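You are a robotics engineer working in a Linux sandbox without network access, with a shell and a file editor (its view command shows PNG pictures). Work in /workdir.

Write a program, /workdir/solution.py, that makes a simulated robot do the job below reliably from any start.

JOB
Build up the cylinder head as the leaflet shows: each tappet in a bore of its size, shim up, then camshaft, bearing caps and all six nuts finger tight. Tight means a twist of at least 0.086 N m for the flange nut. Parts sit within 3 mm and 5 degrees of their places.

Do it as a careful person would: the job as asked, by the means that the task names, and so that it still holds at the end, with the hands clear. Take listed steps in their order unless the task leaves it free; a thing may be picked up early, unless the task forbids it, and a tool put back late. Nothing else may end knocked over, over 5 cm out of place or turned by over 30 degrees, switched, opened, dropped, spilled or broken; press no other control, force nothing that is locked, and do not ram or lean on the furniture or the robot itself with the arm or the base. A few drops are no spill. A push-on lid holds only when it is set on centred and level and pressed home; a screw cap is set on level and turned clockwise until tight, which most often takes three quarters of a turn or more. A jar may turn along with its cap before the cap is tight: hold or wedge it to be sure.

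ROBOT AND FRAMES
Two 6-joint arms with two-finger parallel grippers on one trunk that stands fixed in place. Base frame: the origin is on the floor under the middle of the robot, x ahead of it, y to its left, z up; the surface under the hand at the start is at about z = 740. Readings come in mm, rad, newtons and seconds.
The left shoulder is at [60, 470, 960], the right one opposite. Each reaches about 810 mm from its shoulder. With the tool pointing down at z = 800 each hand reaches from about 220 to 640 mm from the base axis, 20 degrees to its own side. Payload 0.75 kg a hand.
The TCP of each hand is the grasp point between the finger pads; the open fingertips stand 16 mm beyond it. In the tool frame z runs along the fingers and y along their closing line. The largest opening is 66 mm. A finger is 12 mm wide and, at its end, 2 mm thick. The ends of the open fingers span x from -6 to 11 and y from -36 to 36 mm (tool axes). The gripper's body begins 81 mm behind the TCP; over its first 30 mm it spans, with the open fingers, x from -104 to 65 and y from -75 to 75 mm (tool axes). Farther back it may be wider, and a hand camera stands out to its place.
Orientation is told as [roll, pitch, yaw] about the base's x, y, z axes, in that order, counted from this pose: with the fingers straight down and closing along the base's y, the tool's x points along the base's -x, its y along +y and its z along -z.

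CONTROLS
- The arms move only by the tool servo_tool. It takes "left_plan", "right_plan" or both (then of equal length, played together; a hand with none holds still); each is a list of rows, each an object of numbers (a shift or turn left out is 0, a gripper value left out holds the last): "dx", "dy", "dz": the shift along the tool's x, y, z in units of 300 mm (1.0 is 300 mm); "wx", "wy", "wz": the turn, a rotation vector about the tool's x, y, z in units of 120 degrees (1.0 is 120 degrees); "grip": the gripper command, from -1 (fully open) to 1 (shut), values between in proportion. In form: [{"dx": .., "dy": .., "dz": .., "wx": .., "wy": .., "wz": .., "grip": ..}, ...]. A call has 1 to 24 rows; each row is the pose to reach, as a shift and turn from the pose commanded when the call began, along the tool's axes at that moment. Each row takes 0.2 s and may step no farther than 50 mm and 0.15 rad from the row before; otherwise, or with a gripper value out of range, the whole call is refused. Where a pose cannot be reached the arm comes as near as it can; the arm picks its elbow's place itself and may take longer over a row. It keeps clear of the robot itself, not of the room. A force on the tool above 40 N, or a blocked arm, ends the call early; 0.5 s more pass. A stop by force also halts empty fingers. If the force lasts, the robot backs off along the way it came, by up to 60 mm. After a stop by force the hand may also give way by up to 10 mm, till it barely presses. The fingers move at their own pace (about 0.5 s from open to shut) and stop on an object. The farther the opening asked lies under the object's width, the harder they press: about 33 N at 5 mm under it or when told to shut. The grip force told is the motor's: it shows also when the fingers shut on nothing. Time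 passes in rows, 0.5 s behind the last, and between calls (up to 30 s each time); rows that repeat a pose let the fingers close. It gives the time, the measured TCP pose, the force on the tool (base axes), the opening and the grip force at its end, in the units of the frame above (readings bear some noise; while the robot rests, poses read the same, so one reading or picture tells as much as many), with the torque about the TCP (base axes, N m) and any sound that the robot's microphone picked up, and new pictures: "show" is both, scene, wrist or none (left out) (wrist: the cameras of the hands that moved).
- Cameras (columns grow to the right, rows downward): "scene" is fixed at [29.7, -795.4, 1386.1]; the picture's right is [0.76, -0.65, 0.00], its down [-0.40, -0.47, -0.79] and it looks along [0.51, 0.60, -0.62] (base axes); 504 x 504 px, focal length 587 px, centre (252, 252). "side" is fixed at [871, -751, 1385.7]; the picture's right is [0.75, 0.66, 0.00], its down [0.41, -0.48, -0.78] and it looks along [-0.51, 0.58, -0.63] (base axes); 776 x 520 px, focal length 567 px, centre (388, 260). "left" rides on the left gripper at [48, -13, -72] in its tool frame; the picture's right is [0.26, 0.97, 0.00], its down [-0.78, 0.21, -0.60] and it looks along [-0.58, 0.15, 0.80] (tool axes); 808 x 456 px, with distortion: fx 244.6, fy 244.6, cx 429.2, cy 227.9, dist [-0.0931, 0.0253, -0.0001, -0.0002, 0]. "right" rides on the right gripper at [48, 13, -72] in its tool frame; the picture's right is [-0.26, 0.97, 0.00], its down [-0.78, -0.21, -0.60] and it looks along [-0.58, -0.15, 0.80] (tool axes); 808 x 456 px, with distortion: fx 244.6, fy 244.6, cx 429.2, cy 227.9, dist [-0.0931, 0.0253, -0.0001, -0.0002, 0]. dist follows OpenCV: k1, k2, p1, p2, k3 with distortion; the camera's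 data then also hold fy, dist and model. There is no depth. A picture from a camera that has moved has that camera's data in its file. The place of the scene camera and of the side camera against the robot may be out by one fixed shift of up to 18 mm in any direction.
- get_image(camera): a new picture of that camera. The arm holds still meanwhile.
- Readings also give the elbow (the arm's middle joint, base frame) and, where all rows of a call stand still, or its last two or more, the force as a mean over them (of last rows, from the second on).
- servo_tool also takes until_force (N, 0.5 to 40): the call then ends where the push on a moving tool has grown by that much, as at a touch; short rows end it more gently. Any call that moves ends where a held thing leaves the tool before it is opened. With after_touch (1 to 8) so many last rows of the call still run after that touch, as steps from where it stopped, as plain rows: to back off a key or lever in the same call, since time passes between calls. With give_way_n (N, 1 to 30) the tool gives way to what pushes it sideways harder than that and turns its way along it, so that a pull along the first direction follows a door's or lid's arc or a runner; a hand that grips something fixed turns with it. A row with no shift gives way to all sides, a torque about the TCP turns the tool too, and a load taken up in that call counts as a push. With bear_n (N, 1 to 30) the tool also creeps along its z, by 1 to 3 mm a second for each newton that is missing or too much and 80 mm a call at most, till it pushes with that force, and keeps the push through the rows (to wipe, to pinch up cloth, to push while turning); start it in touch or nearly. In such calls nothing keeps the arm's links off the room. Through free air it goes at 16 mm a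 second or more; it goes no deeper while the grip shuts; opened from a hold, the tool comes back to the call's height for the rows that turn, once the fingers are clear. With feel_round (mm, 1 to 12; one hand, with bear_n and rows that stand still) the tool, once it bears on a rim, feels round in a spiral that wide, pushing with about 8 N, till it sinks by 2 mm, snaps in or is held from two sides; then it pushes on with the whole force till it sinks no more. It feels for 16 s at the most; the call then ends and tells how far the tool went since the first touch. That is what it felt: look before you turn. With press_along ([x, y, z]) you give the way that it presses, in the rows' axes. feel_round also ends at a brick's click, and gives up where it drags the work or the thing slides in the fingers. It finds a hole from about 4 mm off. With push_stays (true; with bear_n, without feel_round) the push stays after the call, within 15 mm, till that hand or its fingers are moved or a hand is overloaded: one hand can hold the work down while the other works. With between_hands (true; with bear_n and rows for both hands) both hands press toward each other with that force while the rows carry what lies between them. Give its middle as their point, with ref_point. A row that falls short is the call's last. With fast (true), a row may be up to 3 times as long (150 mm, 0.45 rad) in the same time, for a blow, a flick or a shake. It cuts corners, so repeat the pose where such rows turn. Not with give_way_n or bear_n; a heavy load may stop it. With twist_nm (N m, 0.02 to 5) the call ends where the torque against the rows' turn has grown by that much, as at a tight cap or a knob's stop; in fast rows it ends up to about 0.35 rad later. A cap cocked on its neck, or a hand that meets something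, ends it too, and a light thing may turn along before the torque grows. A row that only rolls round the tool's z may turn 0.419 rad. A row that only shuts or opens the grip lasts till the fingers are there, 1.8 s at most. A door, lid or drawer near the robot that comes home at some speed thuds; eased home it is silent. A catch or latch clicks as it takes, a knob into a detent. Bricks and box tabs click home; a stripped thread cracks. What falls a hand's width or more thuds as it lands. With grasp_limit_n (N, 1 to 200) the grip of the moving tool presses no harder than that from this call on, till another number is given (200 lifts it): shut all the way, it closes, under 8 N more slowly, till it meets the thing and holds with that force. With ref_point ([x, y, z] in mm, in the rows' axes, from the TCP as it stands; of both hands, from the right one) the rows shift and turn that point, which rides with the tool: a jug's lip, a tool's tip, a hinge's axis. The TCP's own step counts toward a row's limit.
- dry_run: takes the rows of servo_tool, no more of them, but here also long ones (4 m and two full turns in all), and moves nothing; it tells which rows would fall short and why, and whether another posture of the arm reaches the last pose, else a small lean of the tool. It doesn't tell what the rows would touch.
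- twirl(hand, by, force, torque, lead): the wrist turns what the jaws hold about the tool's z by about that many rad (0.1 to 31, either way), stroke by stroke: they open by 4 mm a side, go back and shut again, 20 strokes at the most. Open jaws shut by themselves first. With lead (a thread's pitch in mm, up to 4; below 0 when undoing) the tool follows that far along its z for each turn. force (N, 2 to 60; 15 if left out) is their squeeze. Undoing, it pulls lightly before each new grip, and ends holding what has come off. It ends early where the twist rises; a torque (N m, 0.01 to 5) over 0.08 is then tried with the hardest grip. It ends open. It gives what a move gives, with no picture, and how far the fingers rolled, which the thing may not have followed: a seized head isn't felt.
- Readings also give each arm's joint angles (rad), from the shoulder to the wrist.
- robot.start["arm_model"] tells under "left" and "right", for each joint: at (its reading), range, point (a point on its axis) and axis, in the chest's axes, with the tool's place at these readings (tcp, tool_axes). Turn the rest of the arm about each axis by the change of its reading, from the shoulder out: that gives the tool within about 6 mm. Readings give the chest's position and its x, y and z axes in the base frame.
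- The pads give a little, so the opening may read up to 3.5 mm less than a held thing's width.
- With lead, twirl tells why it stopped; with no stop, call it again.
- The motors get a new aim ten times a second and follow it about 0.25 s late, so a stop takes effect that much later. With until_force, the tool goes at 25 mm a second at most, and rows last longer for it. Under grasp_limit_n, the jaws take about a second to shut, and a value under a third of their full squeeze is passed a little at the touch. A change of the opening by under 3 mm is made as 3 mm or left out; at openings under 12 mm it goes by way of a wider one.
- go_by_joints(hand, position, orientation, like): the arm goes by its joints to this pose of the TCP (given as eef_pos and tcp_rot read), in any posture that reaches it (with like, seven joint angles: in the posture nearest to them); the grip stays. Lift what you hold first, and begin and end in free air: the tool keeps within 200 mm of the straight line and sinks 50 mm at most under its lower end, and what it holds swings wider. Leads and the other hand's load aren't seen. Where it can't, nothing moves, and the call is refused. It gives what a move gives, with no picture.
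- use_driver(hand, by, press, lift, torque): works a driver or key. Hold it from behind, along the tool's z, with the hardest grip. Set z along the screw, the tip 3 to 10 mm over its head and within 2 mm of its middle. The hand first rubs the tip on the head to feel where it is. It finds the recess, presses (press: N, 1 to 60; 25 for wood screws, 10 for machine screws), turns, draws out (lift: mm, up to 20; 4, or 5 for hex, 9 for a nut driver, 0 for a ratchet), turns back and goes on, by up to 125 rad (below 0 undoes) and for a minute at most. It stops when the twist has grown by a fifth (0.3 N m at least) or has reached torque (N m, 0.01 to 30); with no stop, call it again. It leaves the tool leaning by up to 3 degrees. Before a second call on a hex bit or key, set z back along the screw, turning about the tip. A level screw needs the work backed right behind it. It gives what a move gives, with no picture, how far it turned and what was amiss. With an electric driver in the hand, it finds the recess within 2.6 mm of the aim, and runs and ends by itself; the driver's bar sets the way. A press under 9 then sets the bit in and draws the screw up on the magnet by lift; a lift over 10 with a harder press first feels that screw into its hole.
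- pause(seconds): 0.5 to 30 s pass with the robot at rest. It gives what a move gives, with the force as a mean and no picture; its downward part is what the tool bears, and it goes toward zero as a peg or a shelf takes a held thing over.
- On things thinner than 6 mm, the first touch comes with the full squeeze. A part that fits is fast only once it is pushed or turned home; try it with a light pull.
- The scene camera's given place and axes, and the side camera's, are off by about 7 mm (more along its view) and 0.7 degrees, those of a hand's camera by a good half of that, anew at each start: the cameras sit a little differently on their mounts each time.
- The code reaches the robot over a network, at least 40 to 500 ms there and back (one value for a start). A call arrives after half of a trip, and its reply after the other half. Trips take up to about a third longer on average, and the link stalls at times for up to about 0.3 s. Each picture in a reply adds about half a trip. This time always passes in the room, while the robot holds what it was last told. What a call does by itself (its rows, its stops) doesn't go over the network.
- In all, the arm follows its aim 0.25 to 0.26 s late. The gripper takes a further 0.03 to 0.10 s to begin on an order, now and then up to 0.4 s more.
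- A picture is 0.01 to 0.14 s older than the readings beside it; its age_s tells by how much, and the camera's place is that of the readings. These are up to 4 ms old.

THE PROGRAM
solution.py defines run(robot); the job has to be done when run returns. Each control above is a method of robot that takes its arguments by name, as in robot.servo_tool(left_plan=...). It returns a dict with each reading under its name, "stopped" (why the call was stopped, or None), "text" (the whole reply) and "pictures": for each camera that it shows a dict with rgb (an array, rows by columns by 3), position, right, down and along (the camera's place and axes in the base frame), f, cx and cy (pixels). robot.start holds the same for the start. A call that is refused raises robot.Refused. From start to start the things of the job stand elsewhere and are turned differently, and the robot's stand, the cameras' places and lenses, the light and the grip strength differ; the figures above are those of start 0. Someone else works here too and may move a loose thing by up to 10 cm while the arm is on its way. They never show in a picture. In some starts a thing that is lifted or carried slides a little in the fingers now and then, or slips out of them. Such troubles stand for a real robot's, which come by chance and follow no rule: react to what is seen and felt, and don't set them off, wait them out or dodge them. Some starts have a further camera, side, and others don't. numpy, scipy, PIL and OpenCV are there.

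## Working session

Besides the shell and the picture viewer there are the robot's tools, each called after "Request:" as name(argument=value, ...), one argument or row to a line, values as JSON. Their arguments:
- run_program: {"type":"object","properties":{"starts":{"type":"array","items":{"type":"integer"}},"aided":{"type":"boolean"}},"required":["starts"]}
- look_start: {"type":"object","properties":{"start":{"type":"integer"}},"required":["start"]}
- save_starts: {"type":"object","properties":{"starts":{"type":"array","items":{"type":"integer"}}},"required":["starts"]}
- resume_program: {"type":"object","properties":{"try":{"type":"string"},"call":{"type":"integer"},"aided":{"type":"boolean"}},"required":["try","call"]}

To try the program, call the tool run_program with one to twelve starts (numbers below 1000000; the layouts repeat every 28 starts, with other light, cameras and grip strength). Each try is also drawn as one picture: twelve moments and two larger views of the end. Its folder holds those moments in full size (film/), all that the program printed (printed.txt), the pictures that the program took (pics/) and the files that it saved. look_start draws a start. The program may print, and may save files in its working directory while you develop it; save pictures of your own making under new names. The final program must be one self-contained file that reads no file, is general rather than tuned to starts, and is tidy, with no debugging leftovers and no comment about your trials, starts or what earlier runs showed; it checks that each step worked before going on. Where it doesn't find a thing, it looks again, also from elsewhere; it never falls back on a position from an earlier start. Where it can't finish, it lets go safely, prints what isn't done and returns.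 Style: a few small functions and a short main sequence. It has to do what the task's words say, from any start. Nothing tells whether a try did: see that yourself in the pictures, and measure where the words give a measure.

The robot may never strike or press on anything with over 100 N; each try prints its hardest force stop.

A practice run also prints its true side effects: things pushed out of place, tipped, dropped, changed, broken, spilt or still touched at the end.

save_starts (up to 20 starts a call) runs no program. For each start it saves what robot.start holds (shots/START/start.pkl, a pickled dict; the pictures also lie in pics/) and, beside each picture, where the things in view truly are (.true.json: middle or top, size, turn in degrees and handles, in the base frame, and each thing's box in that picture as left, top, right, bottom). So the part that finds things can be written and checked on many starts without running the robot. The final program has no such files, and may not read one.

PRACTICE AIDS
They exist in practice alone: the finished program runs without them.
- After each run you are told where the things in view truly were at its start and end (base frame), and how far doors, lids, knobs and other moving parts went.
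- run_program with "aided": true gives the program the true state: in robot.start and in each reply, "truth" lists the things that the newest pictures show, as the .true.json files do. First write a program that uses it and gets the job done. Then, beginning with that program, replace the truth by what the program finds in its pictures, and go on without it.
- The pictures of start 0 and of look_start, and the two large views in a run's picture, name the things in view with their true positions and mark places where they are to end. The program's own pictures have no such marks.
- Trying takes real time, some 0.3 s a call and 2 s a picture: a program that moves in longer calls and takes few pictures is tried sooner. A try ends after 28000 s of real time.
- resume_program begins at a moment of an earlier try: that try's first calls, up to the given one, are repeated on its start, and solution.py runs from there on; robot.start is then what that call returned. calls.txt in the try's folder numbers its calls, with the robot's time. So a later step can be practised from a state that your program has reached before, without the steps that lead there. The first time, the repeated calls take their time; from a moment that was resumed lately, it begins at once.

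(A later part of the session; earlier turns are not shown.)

```bash
cd /workdir; python3 -c "
import cv2, numpy as np
ims=[cv2.imread(f'shots/{i}/pics/000_scene.png') for i in range(12,28)]
ims=[cv2.resize(i,(504,504)) for i in ims]
cv2.imwrite('tmp/a.png',np.vstack([np.hstack(ims[r*4:r*4+4]) for r in range(4)]))
"
cat > tmp/tr.py <<'E'
import json,glob,pickle
for s in range(28):
    d=pickle.load(open(f'shots/{s}/start.pkl','rb'))
    th={}
    for f in glob.glob(f'shots/{s}/pics/*.true.json'):
        for t in json.load(open(f))['things']:
            th[(t['name'],tuple(t['centre']))]=t
    names=sorted(set(k[0] for k in th))
    print(s, list(d['pictures']), 'chest',d['chest position'],'L',d['left_eef_pos'],'R',d['right_eef_pos'], 'sh', d['arm_model']['left']['point'][1])
    for n in names:
        L=[t for k,t in th.items() if k[0]==n]
        print('    ',n,len(L),[tuple(int(x) for x in t['centre']) for t in L][:3],L[0]['size'],set((t['yaw'],t['tilt']) for t in L))
E
python3 tmp/tr.py
```

```text
0 ['scene', 'right', 'left', 'side'] chest [-0.1, -0.1, 959.9] L [289.6, -6.3, 1010.3] R [345.9, -364.3, 1119.7] sh [60.0, 470.0, 0.0]
     bearing cap 3 [(611, -399, 754), (597, -455, 754), (583, -511, 754)] [16.0, 62.0, 20.0] {(-104.0, 0)}
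     camshaft 1 [(334, -122, 780)] [307.0, 58.0, 58.0] {(-93.0, 0)}
     flange nut 6 [(534, -379, 750), (490, -368, 750), (520, -436, 750)] [15.0, 15.0, 12.0] {(-104.0, 0)}
     large tappet 3 [(434, 218, 757), (396, 133, 757), (375, 200, 757)] [33.0, 33.0, 27.0] {(-73.0, 0)}
     small tappet 3 [(455, 152, 757), (493, 237, 757), (514, 170, 757)] [28.0, 28.0, 27.0] {(-73.0, 0)}
1 ['scene', 'right', 'left', 'side'] chest [-0.0, -0.0, 960.1] L [290.2, 0.5, 1010.7] R [315.6, -314.9, 1050.3] sh [60.0, 470.0, 0.0]
     bearing cap 3 [(450, -435, 754), (422, -486, 754), (395, -537, 754)] [16.0, 62.0, 20.0] {(-118.0, 0)}
     camshaft 1 [(543, -148, 763)] [307.0, 58.0, 58.0] {(-94.0, 123)}
     flange nut 6 [(380, -397, 750), (340, -375, 750), (353, -448, 750)] [15.0, 15.0, 12.0] {(-118.0, 0)}
     large tappet 3 [(408, 280, 757), (335, 222, 757), (347, 291, 757)] [33.0, 33.0, 27.0] {(-100.0, 0)}
     small tappet 3 [(396, 211, 757), (469, 269, 757), (457, 200, 757)] [28.0, 28.0, 27.0] {(-100.0, 0)}
2 ['scene', 'right', 'left', 'side'] chest [-0.1, 0.0, 959.9] L [286.5, 48.6, 1083.1] R [275.9, -222.3, 1142.2] sh [60.0, 470.0, 0.0]
     bearing cap 3 [(532, -298, 754), (528, -356, 754), (524, -414, 754)] [16.0, 62.0, 20.0] {(-94.0, 0)}
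     camshaft 1 [(293, -45, 780)] [307.0, 58.0, 58.0] {(-93.0, 0)}
     flange nut 6 [(453, -293, 750), (407, -290, 750), (449, -351, 750)] [15.0, 15.0, 12.0] {(-94.0, 0)}
     large tappet 3 [(382, 295, 757), (307, 239, 757), (321, 308, 757)] [33.0, 33.0, 27.0] {(-102.0, 0)}
     small tappet 3 [(368, 226, 757), (443, 282, 757), (428, 214, 757)] [28.0, 28.0, 27.0] {(-102.0, 0)}
3 ['scene', 'right', 'left', 'side'] chest [0.1, -0.1, 959.9] L [352.1, 38.6, 1011.0] R [332.9, -342.9, 1063.6] sh [60.0, 470.0, 0.0]
     bearing cap 3 [(500, -387, 754), (530, -437, 754), (560, -487, 754)] [16.0, 62.0, 20.0] {(-59.0, 0)}
     camshaft 1 [(361, -143, 780)] [307.0, 58.0, 58.0] {(-92.0, 0)}
     flange nut 6 [(432, -428, 750), (393, -452, 750), (462, -478, 750)] [15.0, 15.0, 12.0] {(-59.0, 0)}
     large tappet 3 [(411, 238, 757), (369, 154, 757), (351, 222, 757)] [33.0, 33.0, 27.0] {(-75.0, 0)}
     small tappet 3 [(429, 170, 757), (470, 254, 757), (489, 187, 757)] [28.0, 28.0, 27.0] {(-75.0, 0)}
4 ['scene', 'right', 'left', 'side'] chest [-0.1, -0.1, 960.2] L [344.3, 83.0, 1011.9] R [355.3, -326.8, 1049.8] sh [60.0, 470.0, 0.0]
     bearing cap 3 [(528, -318, 754), (521, -375, 754), (513, -433, 754)] [16.0, 62.0, 20.0] {(-97.0, 0)}
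     camshaft 1 [(455, -244, 763)] [307.0, 58.0, 58.0] {(175.0, 34)}
     flange nut 6 [(450, -307, 750), (404, -301, 750), (442, -365, 750)] [15.0, 15.0, 12.0] {(-97.0, 0)}
     large tappet 3 [(489, 311, 757), (398, 288, 757), (438, 346, 757)] [33.0, 33.0, 27.0] {(-124.0, 0)}
     small tappet 3 [(450, 253, 757), (540, 277, 757), (501, 219, 757)] [28.0, 28.0, 27.0] {(-124.0, 0)}
5 ['scene', 'right', 'left', 'side'] chest [0.0, -0.2, 960.1] L [354.5, 11.9, 1010.2] R [284.8, -211.0, 1133.8] sh [60.0, 470.0, 0.0]
     bearing cap 3 [(540, -385, 754), (554, -442, 754), (568, -498, 754)] [16.0, 62.0, 20.0] {(-76.0, 0)}
     camshaft 1 [(318, -101, 780)] [307.0, 58.0, 58.0] {(-84.0, 0)}
     flange nut 6 [(463, -404, 750), (419, -415, 750), (477, -461, 750)] [15.0, 15.0, 12.0] {(-76.0, 0)}
     large tappet 3 [(563, 269, 757), (477, 232, 757), (507, 296, 757)] [33.0, 33.0, 27.0] {(-115.0, 0)}
     small tappet 3 [(533, 206, 757), (619, 243, 757), (589, 179, 757)] [28.0, 28.0, 27.0] {(-115.0, 0)}
6 ['scene', 'right', 'left', 'side'] chest [-0.1, 0.0, 960.0] L [345.0, 81.0, 1011.8] R [353.7, -223.2, 1063.4] sh [60.0, 470.0, 0.0]
     bearing cap 3 [(599, -361, 754), (591, -418, 754), (582, -476, 754)] [16.0, 62.0, 20.0] {(-99.0, 0)}
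     camshaft 1 [(374, -35, 780)] [307.0, 58.0, 58.0] {(-99.0, 0)}
     flange nut 6 [(521, -349, 750), (476, -342, 750), (513, -406, 750)] [15.0, 15.0, 12.0] {(-99.0, 0)}
     large tappet 3 [(633, 299, 757), (581, 221, 757), (572, 291, 757)] [33.0, 33.0, 27.0] {(-83.0, 0)}
     small tappet 3 [(642, 229, 757), (695, 307, 757), (704, 237, 757)] [28.0, 28.0, 27.0] {(-83.0, 0)}
7 ['scene', 'right', 'left', 'side'] chest [0.0, 0.0, 960.1] L [328.8, 130.7, 1012.1] R [336.3, -110.1, 1011.6] sh [60.0, 470.0, 0.0]
     bearing cap 3 [(527, -175, 754), (546, -230, 754), (564, -285, 754)] [16.0, 62.0, 20.0] {(-72.0, 0)}
     camshaft 1 [(365, 62, 780)] [307.0, 58.0, 58.0] {(-89.0, 0)}
     flange nut 6 [(452, -200, 750), (409, -215, 750), (471, -255, 750)] [15.0, 15.0, 12.0] {(-72.0, 0)}
     large tappet 3 [(388, 378, 757), (340, 298, 757), (327, 367, 757)] [33.0, 33.0, 27.0] {(-80.0, 0)}
     small tappet 3 [(401, 309, 757), (449, 389, 757), (462, 320, 757)] [28.0, 28.0, 27.0] {(-80.0, 0)}
8 ['scene', 'right', 'left', 'side'] chest [0.0, -0.0, 960.1] L [288.9, 29.0, 1068.1] R [360.8, -259.9, 1053.2] sh [60.0, 470.0, 0.0]
     bearing cap 3 [(647, -370, 754), (628, -425, 754), (609, -479, 754)] [16.0, 62.0, 20.0] {(-109.0, 0)}
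     camshaft 1 [(371, -91, 780)] [307.0, 58.0, 58.0] {(-89.0, 0)}
     flange nut 6 [(572, -344, 750), (529, -329, 750), (553, -399, 750)] [15.0, 15.0, 12.0] {(-109.0, 0)}
     large tappet 3 [(495, 288, 757), (481, 195, 757), (443, 254, 757)] [33.0, 33.0, 27.0] {(-57.0, 0)}
     small tappet 3 [(533, 229, 757), (547, 321, 757), (585, 262, 757)] [28.0, 28.0, 27.0] {(-57.0, 0)}
9 ['scene', 'right', 'left', 'side'] chest [-0.0, -0.0, 960.1] L [289.9, 13.6, 1042.3] R [391.7, -392.6, 1120.3] sh [60.0, 470.0, 0.0]
     bearing cap 3 [(444, -397, 754), (431, -453, 754), (418, -510, 754)] [16.0, 62.0, 20.0] {(-103.0, 0)}
     camshaft 1 [(274, -62, 780)] [307.0, 58.0, 58.0] {(-93.0, 0)}
     flange nut 6 [(367, -379, 750), (322, -369, 750), (354, -436, 750)] [15.0, 15.0, 12.0] {(-103.0, 0)}
     large tappet 3 [(499, 229, 757), (409, 201, 757), (446, 261, 757)] [33.0, 33.0, 27.0] {(-121.0, 0)}
     small tappet 3 [(463, 169, 757), (552, 197, 757), (516, 137, 757)] [28.0, 28.0, 27.0] {(-121.0, 0)}
10 ['scene', 'right', 'left', 'side'] chest [-0.0, 0.1, 959.9] L [274.6, 93.9, 1064.4] R [324.8, -140.1, 1012.6] sh [60.0, 470.0, 0.0]
     bearing cap 3 [(577, -233, 754), (594, -289, 754), (610, -345, 754)] [16.0, 62.0, 20.0] {(-74.0, 0)}
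     camshaft 1 [(327, 52, 780)] [307.0, 58.0, 58.0] {(-89.0, 0)}
     flange nut 6 [(502, -255, 750), (457, -268, 750), (518, -311, 750)] [15.0, 15.0, 12.0] {(-74.0, 0)}
     large tappet 3 [(509, 360, 757), (436, 302, 757), (448, 371, 757)] [33.0, 33.0, 27.0] {(-100.0, 0)}
     small tappet 3 [(497, 291, 757), (570, 350, 757), (558, 281, 757)] [28.0, 28.0, 27.0] {(-100.0, 0)}
11 ['scene', 'right', 'left', 'side'] chest [-0.1, 0.1, 960.0] L [290.2, 10.5, 1058.9] R [332.9, -324.6, 1082.5] sh [60.0, 470.0, 0.0]
     bearing cap 3 [(628, -371, 754), (620, -429, 754), (612, -486, 754)] [16.0, 62.0, 20.0] {(-98.0, 0)}
     camshaft 1 [(458, -117, 780)] [307.0, 58.0, 58.0] {(-91.0, 0)}
     flange nut 6 [(550, -361, 750), (504, -355, 750), (542, -418, 750)] [15.0, 15.0, 12.0] {(-98.0, 0)}
     large tappet 3 [(531, 259, 757), (496, 173, 757), (473, 239, 757)] [33.0, 33.0, 27.0] {(-71.0, 0)}
     small tappet 3 [(554, 193, 757), (590, 279, 757), (613, 213, 757)] [28.0, 28.0, 27.0] {(-71.0, 0)}
12 ['scene', 'right', 'left', 'side'] chest [-0.0, -0.2, 959.9] L [274.8, 94.7, 1057.8] R [308.4, -736.9, 1059.5] sh [60.0, 470.0, 0.0]
     bearing cap 3 [(681, -296, 754), (650, -345, 754), (619, -394, 754)] [16.0, 62.0, 20.0] {(-122.0, 0)}
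     camshaft 1 [(413, 6, 780)] [307.0, 58.0, 58.0] {(-95.0, 0)}
     flange nut 6 [(615, -254, 750), (576, -229, 750), (584, -303, 750)] [15.0, 15.0, 12.0] {(-122.0, 0)}
     large tappet 3 [(539, 359, 757), (504, 272, 757), (480, 338, 757)] [33.0, 33.0, 27.0] {(-70.0, 0)}
     small tappet 3 [(562, 293, 757), (597, 379, 757), (621, 313, 757)] [28.0, 28.0, 27.0] {(-70.0, 0)}
13 ['scene', 'right', 'left', 'side'] chest [0.2, -0.1, 960.0] L [347.3, 69.3, 1011.3] R [295.3, -196.1, 1092.3] sh [60.0, 470.0, 0.0]
     bearing cap 3 [(551, -375, 754), (528, -429, 754), (505, -482, 754)] [16.0, 62.0, 20.0] {(-113.0, 0)}
     camshaft 1 [(380, -94, 780)] [307.0, 58.0, 58.0] {(-100.0, 0)}
     flange nut 6 [(478, -344, 750), (436, -326, 750), (455, -398, 750)] [15.0, 15.0, 12.0] {(-113.0, 0)}
     large tappet 3 [(540, 319, 757), (449, 297, 757), (489, 354, 757)] [33.0, 33.0, 27.0] {(-125.0, 0)}
     small tappet 3 [(500, 261, 757), (591, 283, 757), (551, 226, 757)] [28.0, 28.0, 27.0] {(-125.0, 0)}
14 ['scene', 'right', 'left', 'side'] chest [0.0, 0.0, 960.0] L [345.8, 76.1, 1010.4] R [330.0, -302.3, 1103.9] sh [60.0, 470.0, 0.0]
     bearing cap 3 [(545, -381, 754), (546, -439, 754), (547, -497, 754)] [16.0, 62.0, 20.0] {(-89.0, 0)}
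     camshaft 1 [(430, -67, 780)] [307.0, 58.0, 58.0] {(-90.0, 0)}
     flange nut 6 [(466, -382, 750), (420, -383, 750), (467, -440, 750)] [15.0, 15.0, 12.0] {(-89.0, 0)}
     large tappet 3 [(611, 257, 757), (571, 172, 757), (551, 239, 757)] [33.0, 33.0, 27.0] {(-74.0, 0)}
     small tappet 3 [(631, 189, 757), (670, 274, 757), (690, 207, 757)] [28.0, 28.0, 27.0] {(-74.0, 0)}
15 ['scene', 'right', 'left', 'side'] chest [0.1, 0.1, 960.0] L [339.0, 103.2, 1037.3] R [367.2, -200.1, 1012.4] sh [60.0, 470.0, 0.0]
     bearing cap 3 [(569, -260, 754), (565, -318, 754), (561, -376, 754)] [16.0, 62.0, 20.0] {(-94.0, 0)}
     camshaft 1 [(352, 42, 780)] [307.0, 58.0, 58.0] {(-93.0, 0)}
     flange nut 6 [(491, -254, 750), (445, -251, 750), (486, -312, 750)] [15.0, 15.0, 12.0] {(-94.0, 0)}
     large tappet 3 [(527, 367, 757), (444, 324, 757), (469, 389, 757)] [33.0, 33.0, 27.0] {(-111.0, 0)}
     small tappet 3 [(502, 301, 757), (585, 345, 757), (560, 279, 757)] [28.0, 28.0, 27.0] {(-111.0, 0)}
16 ['scene', 'right', 'left', 'side'] chest [0.2, -0.0, 960.1] L [351.9, 39.0, 1009.9] R [350.7, -318.0, 1124.0] sh [60.0, 470.0, 0.0]
     bearing cap 3 [(533, -384, 754), (545, -441, 754), (557, -498, 754)] [16.0, 62.0, 20.0] {(-78.0, 0)}
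     camshaft 1 [(392, -115, 780)] [307.0, 58.0, 58.0] {(-86.0, 0)}
     flange nut 6 [(456, -400, 750), (411, -410, 750), (468, -457, 750)] [15.0, 15.0, 12.0] {(-78.0, 0)}
     large tappet 3 [(451, 213, 757), (415, 127, 757), (393, 194, 757)] [33.0, 33.0, 27.0] {(-72.0, 0)}
     small tappet 3 [(473, 147, 757), (510, 233, 757), (532, 166, 757)] [28.0, 28.0, 27.0] {(-72.0, 0)}
17 ['scene', 'right', 'left', 'side'] chest [-0.1, 0.1, 960.1] L [282.4, 67.3, 1074.0] R [316.7, -159.3, 1034.9] sh [60.0, 470.0, 0.0]
     bearing cap 3 [(478, -288, 754), (475, -346, 754), (472, -404, 754)] [16.0, 62.0, 20.0] {(-93.0, 0)}
     camshaft 1 [(338, 2, 780)] [307.0, 58.0, 58.0] {(-101.0, 0)}
     flange nut 6 [(399, -284, 750), (353, -281, 750), (396, -342, 750)] [15.0, 15.0, 12.0] {(-93.0, 0)}
     large tappet 3 [(489, 373, 757), (410, 322, 757), (429, 389, 757)] [33.0, 33.0, 27.0] {(-105.0, 0)}
     small tappet 3 [(470, 305, 757), (548, 356, 757), (530, 289, 757)] [28.0, 28.0, 27.0] {(-105.0, 0)}
18 ['scene', 'right', 'left', 'side'] chest [-0.1, -0.1, 960.2] L [281.4, 71.0, 1071.1] R [355.2, -221.5, 1072.8] sh [60.0, 470.0, 0.0]
     bearing cap 3 [(631, -287, 754), (626, -345, 754), (620, -402, 754)] [16.0, 62.0, 20.0] {(-96.0, 0)}
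     camshaft 1 [(351, -32, 780)] [307.0, 58.0, 58.0] {(-89.0, 0)}
     flange nut 6 [(553, -279, 750), (507, -275, 750), (547, -337, 750)] [15.0, 15.0, 12.0] {(-96.0, 0)}
     large tappet 3 [(597, 357, 757), (508, 329, 757), (544, 389, 757)] [33.0, 33.0, 27.0] {(-121.0, 0)}
     small tappet 3 [(561, 297, 757), (650, 325, 757), (614, 265, 757)] [28.0, 28.0, 27.0] {(-121.0, 0)}
19 ['scene', 'right', 'left', 'side'] chest [0.0, 0.1, 960.0] L [352.0, 38.6, 1009.7] R [324.0, -264.5, 1114.4] sh [60.0, 470.0, 0.0]
     bearing cap 3 [(568, -344, 754), (576, -402, 754), (584, -459, 754)] [16.0, 62.0, 20.0] {(-82.0, 0)}
     camshaft 1 [(285, -55, 780)] [307.0, 58.0, 58.0] {(-89.0, 0)}
     flange nut 6 [(490, -355, 750), (444, -361, 750), (498, -412, 750)] [15.0, 15.0, 12.0] {(-82.0, 0)}
     large tappet 3 [(399, 314, 757), (330, 251, 757), (337, 321, 757)] [33.0, 33.0, 27.0] {(-96.0, 0)}
     small tappet 3 [(392, 245, 757), (460, 308, 757), (453, 239, 757)] [28.0, 28.0, 27.0] {(-96.0, 0)}
20 ['scene', 'right', 'left', 'side'] chest [0.1, -0.0, 959.9] L [352.1, 40.7, 1010.7] R [285.9, -209.9, 1119.0] sh [60.0, 470.0, 0.0]
     bearing cap 3 [(456, -324, 754), (486, -374, 754), (515, -424, 754)] [16.0, 62.0, 20.0] {(-59.0, 0)}
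     camshaft 1 [(340, -72, 780)] [307.0, 58.0, 58.0] {(-82.0, 0)}
     flange nut 6 [(388, -364, 750), (348, -388, 750), (418, -414, 750)] [15.0, 15.0, 12.0] {(-59.0, 0)}
     large tappet 3 [(428, 262, 757), (398, 174, 757), (371, 238, 757)] [33.0, 33.0, 27.0] {(-67.0, 0)}
     small tappet 3 [(455, 197, 757), (485, 286, 757), (512, 221, 757)] [28.0, 28.0, 27.0] {(-67.0, 0)}
21 ['scene', 'right', 'left', 'side'] chest [-0.0, -0.0, 960.1] L [325.0, 141.4, 1011.5] R [366.4, -203.1, 1042.3] sh [60.0, 470.0, 0.0]
     bearing cap 3 [(610, -254, 754), (599, -311, 754), (588, -368, 754)] [16.0, 62.0, 20.0] {(-101.0, 0)}
     camshaft 1 [(464, 7, 780)] [307.0, 58.0, 58.0] {(-91.0, 0)}
     flange nut 6 [(533, -239, 750), (488, -230, 750), (522, -296, 750)] [15.0, 15.0, 12.0] {(-101.0, 0)}
     large tappet 3 [(633, 400, 757), (564, 338, 757), (572, 407, 757)] [33.0, 33.0, 27.0] {(-96.0, 0)}
     small tappet 3 [(625, 331, 757), (695, 393, 757), (687, 324, 757)] [28.0, 28.0, 27.0] {(-96.0, 0)}
22 ['scene', 'right', 'left', 'side'] chest [0.1, 0.0, 960.0] L [289.8, 1.8, 1010.0] R [338.1, -293.9, 1136.4] sh [60.0, 470.0, 0.0]
     bearing cap 3 [(553, -355, 754), (551, -413, 754), (549, -471, 754)] [16.0, 62.0, 20.0] {(-92.0, 0)}
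     camshaft 1 [(284, -102, 780)] [307.0, 58.0, 58.0] {(-87.0, 0)}
     flange nut 6 [(474, -352, 750), (428, -351, 750), (472, -410, 750)] [15.0, 15.0, 12.0] {(-92.0, 0)}
     large tappet 3 [(466, 200, 757), (417, 120, 757), (405, 189, 757)] [33.0, 33.0, 27.0] {(-80.0, 0)}
     small tappet 3 [(478, 131, 757), (527, 211, 757), (539, 142, 757)] [28.0, 28.0, 27.0] {(-80.0, 0)}
23 ['scene', 'right', 'left', 'side'] chest [0.2, -0.1, 960.1] L [289.3, 22.7, 1076.0] R [293.1, -199.5, 1137.6] sh [60.0, 470.0, 0.0]
     bearing cap 3 [(647, -371, 754), (634, -427, 754), (622, -484, 754)] [16.0, 62.0, 20.0] {(-102.0, 0)}
     camshaft 1 [(434, -86, 780)] [307.0, 58.0, 58.0] {(-92.0, 0)}
     flange nut 6 [(570, -354, 750), (525, -344, 750), (557, -410, 750)] [15.0, 15.0, 12.0] {(-102.0, 0)}
     large tappet 3 [(658, 279, 757), (566, 262, 757), (609, 317, 757)] [33.0, 33.0, 27.0] {(-128.0, 0)}
     small tappet 3 [(615, 224, 757), (707, 241, 757), (664, 186, 757)] [28.0, 28.0, 27.0] {(-128.0, 0)}
24 ['scene', 'right', 'left', 'side'] chest [0.0, 0.1, 960.0] L [290.2, 0.0, 1010.9] R [345.4, -316.9, 1125.6] sh [60.0, 470.0, 0.0]
     bearing cap 3 [(513, -390, 754), (508, -447, 754), (503, -505, 754)] [16.0, 62.0, 20.0] {(-95.0, 0)}
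     camshaft 1 [(284, -154, 780)] [307.0, 58.0, 58.0] {(-103.0, 0)}
     flange nut 6 [(434, -383, 750), (388, -379, 750), (429, -440, 750)] [15.0, 15.0, 12.0] {(-95.0, 0)}
     large tappet 3 [(446, 215, 757), (400, 133, 757), (386, 202, 757)] [33.0, 33.0, 27.0] {(-78.0, 0)}
     small tappet 3 [(461, 146, 757), (507, 227, 757), (521, 159, 757)] [28.0, 28.0, 27.0] {(-78.0, 0)}
25 ['scene', 'right', 'left', 'side'] chest [-0.0, 0.3, 960.0] L [279.9, 76.3, 1047.9] R [350.5, -228.2, 1077.8] sh [60.0, 470.0, 0.0]
     bearing cap 3 [(679, -292, 754), (663, -348, 754), (648, -404, 754)] [16.0, 62.0, 20.0] {(-105.0, 0)}
     camshaft 1 [(428, 4, 780)] [307.0, 58.0, 58.0] {(-92.0, 0)}
     flange nut 6 [(602, -271, 750), (558, -259, 750), (587, -327, 750)] [15.0, 15.0, 12.0] {(-105.0, 0)}
     large tappet 3 [(635, 384, 757), (568, 318, 757), (573, 388, 757)] [33.0, 33.0, 27.0] {(-94.0, 0)}
     small tappet 3 [(630, 314, 757), (696, 380, 757), (692, 310, 757)] [28.0, 28.0, 27.0] {(-94.0, 0)}
26 ['scene', 'right', 'left', 'side'] chest [-0.1, -0.0, 959.9] L [351.0, 48.5, 1011.1] R [271.4, -227.7, 1141.0] sh [60.0, 470.0, 0.0]
     bearing cap 3 [(472, -333, 754), (493, -387, 754), (515, -441, 754)] [16.0, 62.0, 20.0] {(-68.0, 0)}
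     camshaft 1 [(301, -74, 780)] [307.0, 58.0, 58.0] {(-97.0, 0)}
     flange nut 6 [(398, -362, 750), (356, -379, 750), (420, -416, 750)] [15.0, 15.0, 12.0] {(-68.0, 0)}
     large tappet 3 [(436, 325, 757), (355, 278, 757), (377, 344, 757)] [33.0, 33.0, 27.0] {(-108.0, 0)}
     small tappet 3 [(414, 258, 757), (495, 305, 757), (473, 239, 757)] [28.0, 28.0, 27.0] {(-108.0, 0)}
27 ['scene', 'right', 'left', 'side'] chest [0.1, -0.1, 960.0] L [330.6, 127.4, 1011.9] R [308.8, -734.4, 1001.1] sh [60.0, 470.0, 0.0]
     bearing cap 3 [(642, -226, 754), (654, -282, 754), (665, -339, 754)] [16.0, 62.0, 20.0] {(-78.0, 0)}
     camshaft 1 [(445, 21, 780)] [307.0, 58.0, 58.0] {(-86.0, 0)}
     flange nut 6 [(565, -241, 750), (520, -251, 750), (576, -298, 750)] [15.0, 15.0, 12.0] {(-78.0, 0)}
     large tappet 3 [(534, 360, 757), (464, 298, 757), (472, 367, 757)] [33.0, 33.0, 27.0] {(-96.0, 0)}
     small tappet 3 [(526, 291, 757), (595, 354, 757), (588, 284, 757)] [28.0, 28.0, 27.0] {(-96.0, 0)}
```

View /workdir/tmp/a.png

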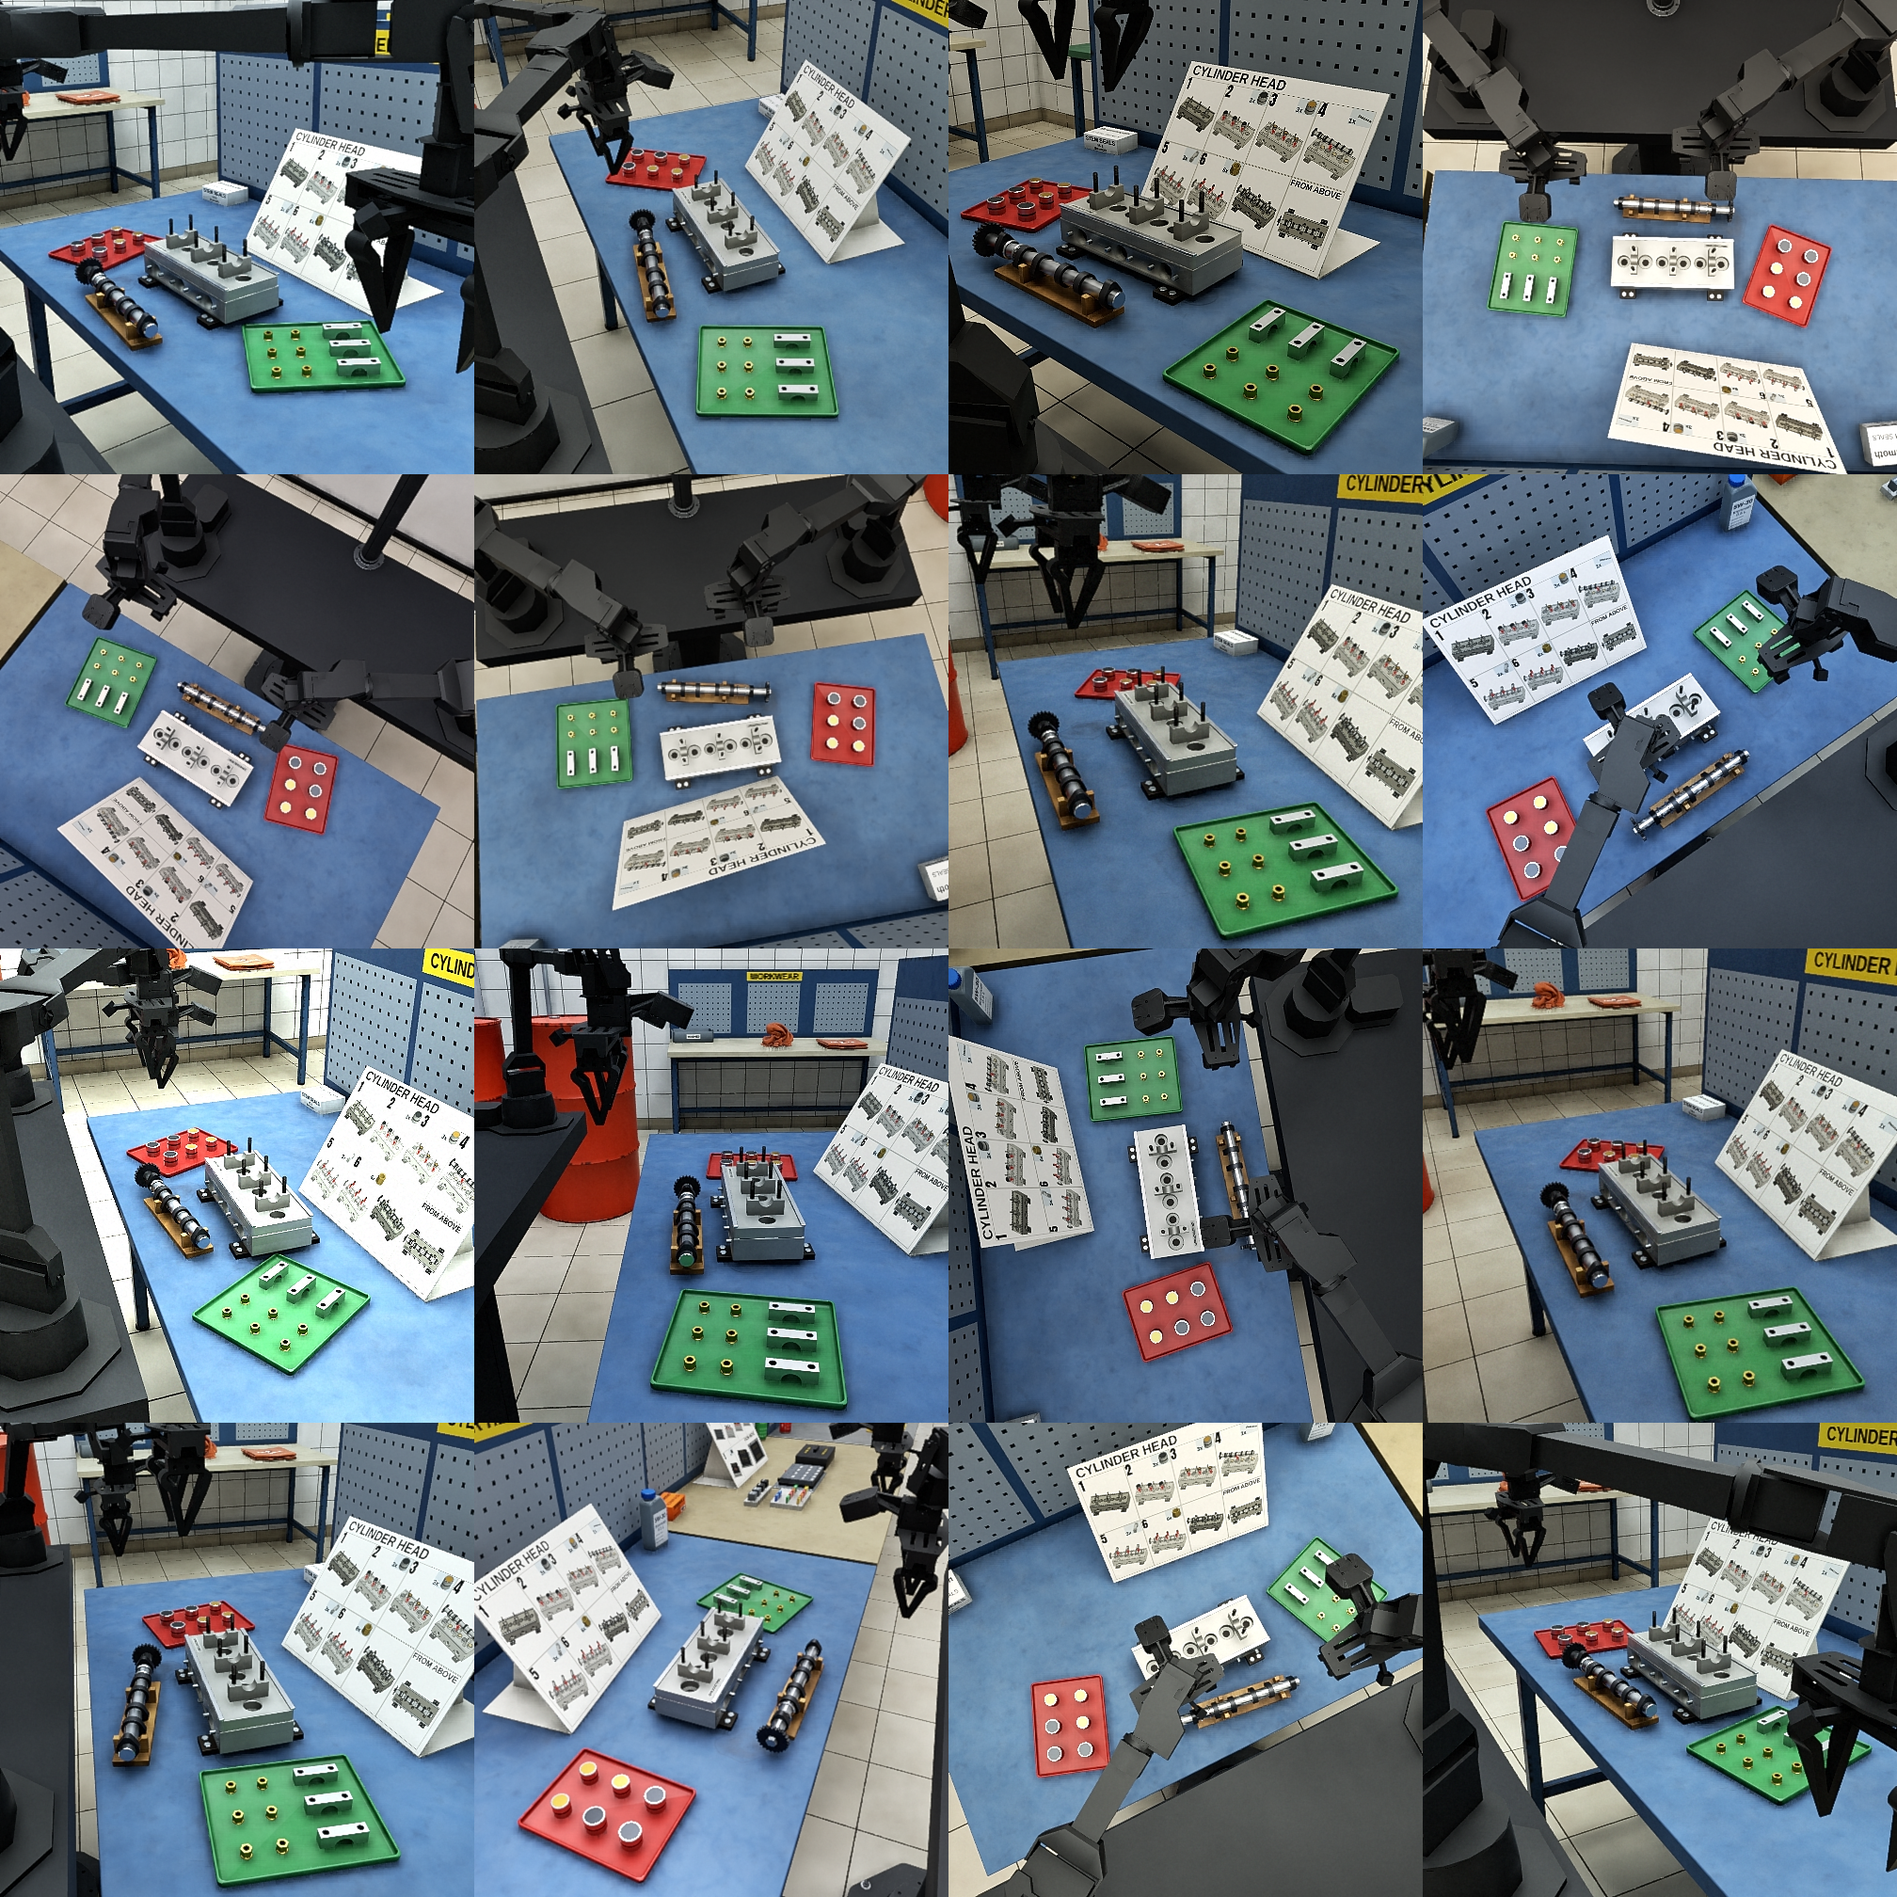

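```bash
cd /workdir; python3 -c "
import cv2, numpy as np
a=cv2.imread('shots/15/pics/000_scene.png')[190:350,170:350]
a=cv2.resize(a,None,fx=6,fy=6,interpolation=cv2.INTER_CUBIC)
b=cv2.imread('shots/14/pics/000_scene.png')[60:320,200:480]
b=cv2.resize(b,None,fx=960/260,fy=960/260,interpolation=cv2.INTER_CUBIC)
cv2.imwrite('tmp/a.png',np.hstack([a,b[:960]]))
"
```

```text
(no output)
```

View /workdir/tmp/a.png

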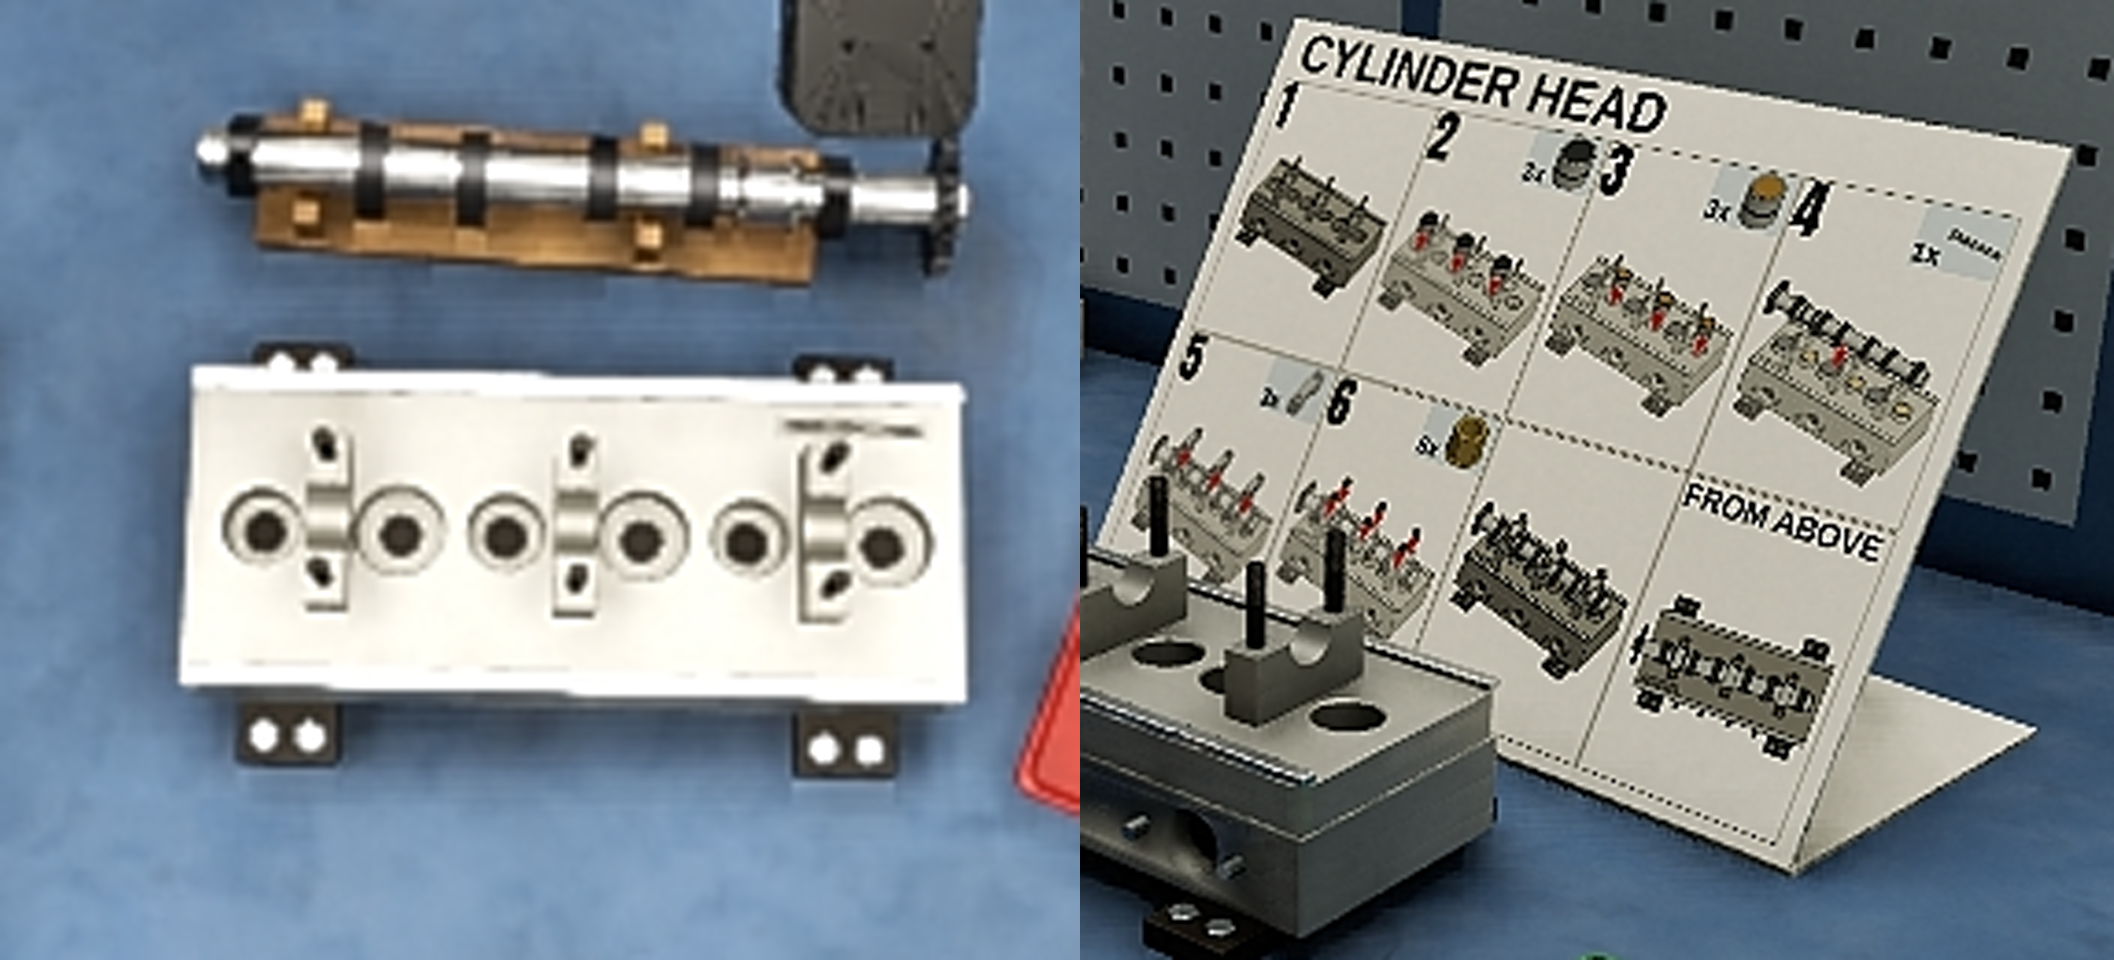

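Request:
look_start(
  start=4,
)

```text
time: 0.0
left_eef_pos: [344.3, 83.0, 1011.9]
left_tcp_rot: [0.009, 0.007, -0.002]
left_wrist_force: [-0.2, 1.2, 0.5]
left_moment: [0.0, 0.04, 0.02]
left_grip_width: 66.0
left_finger_force: 0.1
left_joint angles: [0.937, 0.443, 0.0, 1.107, 0.0, 1.604, 0.934]
left_elbow: [168.1, 323.0, 1205.0]
right_eef_pos: [355.3, -326.8, 1049.8]
right_tcp_rot: [-0.007, 0.01, 0.002]
right_wrist_force: [0.4, 0.5, 0.0]
right_moment: [-0.01, -0.03, -0.01]
right_grip_width: 66.0
right_finger_force: 0.1
right_joint angles: [0.452, -0.094, 0.0, 1.714, -0.002, 1.534, 0.449]
right_elbow: [87.9, -455.9, 1264.0]
chest position: [-0.1, -0.1, 960.2]
chest axes: [[1.0, 0.0, 0.0], [0.0, 1.0, 0.0], [0.0, 0.0, 1.0]]
pictures: runs/003_start4/pics/000_scene.png, runs/003_start4/pics/000_right.png, runs/003_start4/pics/000_left.png, runs/003_start4/pics/000_side.png
```

```bash
mkdir -p /workdir/dev; cd /workdir; cat > dev/base.py <<'E'
import numpy as np, pickle, time
from scipy.spatial.transform import Rotation as Rot
R0=np.diag([-1.,1.,-1.])
def rpy2R(rpy): return Rot.from_euler('xyz',rpy).as_matrix()@R0
def R2rpy(R): return Rot.from_matrix(R@R0).as_euler('xyz')
def down(yaw,roll=0,pitch=0): return Rot.from_euler('z',yaw).as_matrix()@rpy2R([roll,pitch,0])
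LOG=[]
class Arm:
    def __init__(s,robot,side,st):
        s.robot,s.side,s.st=robot,side,st
    @property
    def p(s): return np.array(s.st['r'][s.side+'_eef_pos'],float)
    @property
    def R(s): return rpy2R(s.st['r'][s.side+'_tcp_rot'])
    @property
    def F(s): return np.array(s.st['r'][s.side+'_wrist_force'],float)
    @property
    def w(s): return s.st['r'][s.side+'_grip_width']
    def rows(s,rows,tag='',**kw):
        r=s.robot.servo_tool(**{s.side+'_plan':rows},**kw)
        s.st['r']=r
        LOG.append(dict(tag=tag,side=s.side,rows=rows,kw=kw,r=r))
        return r
    def row(s,d=(0,0,0),w=(0,0,0),grip=None):
        o=dict(dx=d[0]/300,dy=d[1]/300,dz=d[2]/300,wx=w[0]/2.0943951,wy=w[1]/2.0943951,wz=w[2]/2.0943951)
        o={k:float(v) for k,v in o.items()}
        if grip is not None:o['grip']=float(grip)
        return o
    def move(s,p,R=None,step=40,grip=None,hold=1,tag='',**kw):
        R=s.R if R is None else R
        d=s.R.T@(np.array(p,float)-s.p); w=Rot.from_matrix(s.R.T@R).as_rotvec()
        n=int(max(1,np.ceil(np.linalg.norm(d)/step),np.ceil(np.linalg.norm(w)/0.14)))
        n=min(n,24-hold)
        rows=[s.row(d*(i+1)/n,w*(i+1)/n,grip) for i in range(n)]
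        rows+=[rows[-1]]*hold
        return s.rows(rows,tag=tag,**kw)
    def goto(s,p,R=None,it=2,**kw):
        R=s.R if R is None else R
        for i in range(it-1): s.move(p,R,**{k:v for k,v in kw.items() if k not in('show','tag')})
        return s.move(p,R,**kw)
    def say(s,t=''):
        r=s.st['r']
        print(t,s.side,'t',r['time'],'p',s.p,'rpy',np.round(np.degrees(r[s.side+'_tcp_rot']),2),'F',s.F,'M',r[s.side+'_moment'],'w',s.w,'ff',r[s.side+'_finger_force'],'stop',r['stopped'])
def arms(robot):
    st={'r':robot.start}
    return Arm(robot,'left',st),Arm(robot,'right',st)
def save(name='log.pkl'):
    pickle.dump(LOG,open(name,'wb'))
E
cat > solution.py <<'E'
import sys,os; sys.path.insert(0,'/workdir/dev')
from base import *
def run(robot):
    print(os.getcwd(), [a for a in dir(robot) if not a.startswith('_')])
    print(robot.start.get('truth'))
    L,R=arms(robot)
    t=time.time()
    r=L.move([430,-100,1000],down(0),show='wrist',tag='a'); print(r['text']); print(r.keys()); print(time.time()-t)
    print(r.get('truth'))
    L.say()
    L.move([430,-100,1000],down(0));L.say()
    L.move([430,-100,1000],down(0));L.say()
    L.goto([440,-100,930],down(0),show='wrist');L.say()
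    L.goto([440,-100,890],down(0),show='wrist');L.say()
    L.goto([440,-100,930],down(0,0,-0.6),show='wrist');L.say()
    L.goto([440,-100,950],down(0,0,0.6),show='wrist');L.say()
    L.goto([400,-100,900],down(0,0,0.6),show='wrist');L.say()
    L.goto([300,-100,900],down(0,0,0.6),show='wrist');L.say()
    L.goto([400,180,900],down(0,0,0),show='wrist');L.say()
    L.goto([390,133,820],down(0,0,0),show='wrist');L.say()
    R.goto([480,-430,900],down(0,0,0),show='wrist');R.say()
    R.goto([490,-420,800],down(0,0,0),show='wrist');R.say()
    R.goto([590,-455,810],down(0,0,0),show='wrist');R.say()
    R.goto([500,-400,950],down(0,0,0));R.say()
    R.goto([440,-130,900],down(np.pi/2,0,0),show='wrist');R.say()
    print(time.time()-t)
    save()
E
```

```text
(no output)
```

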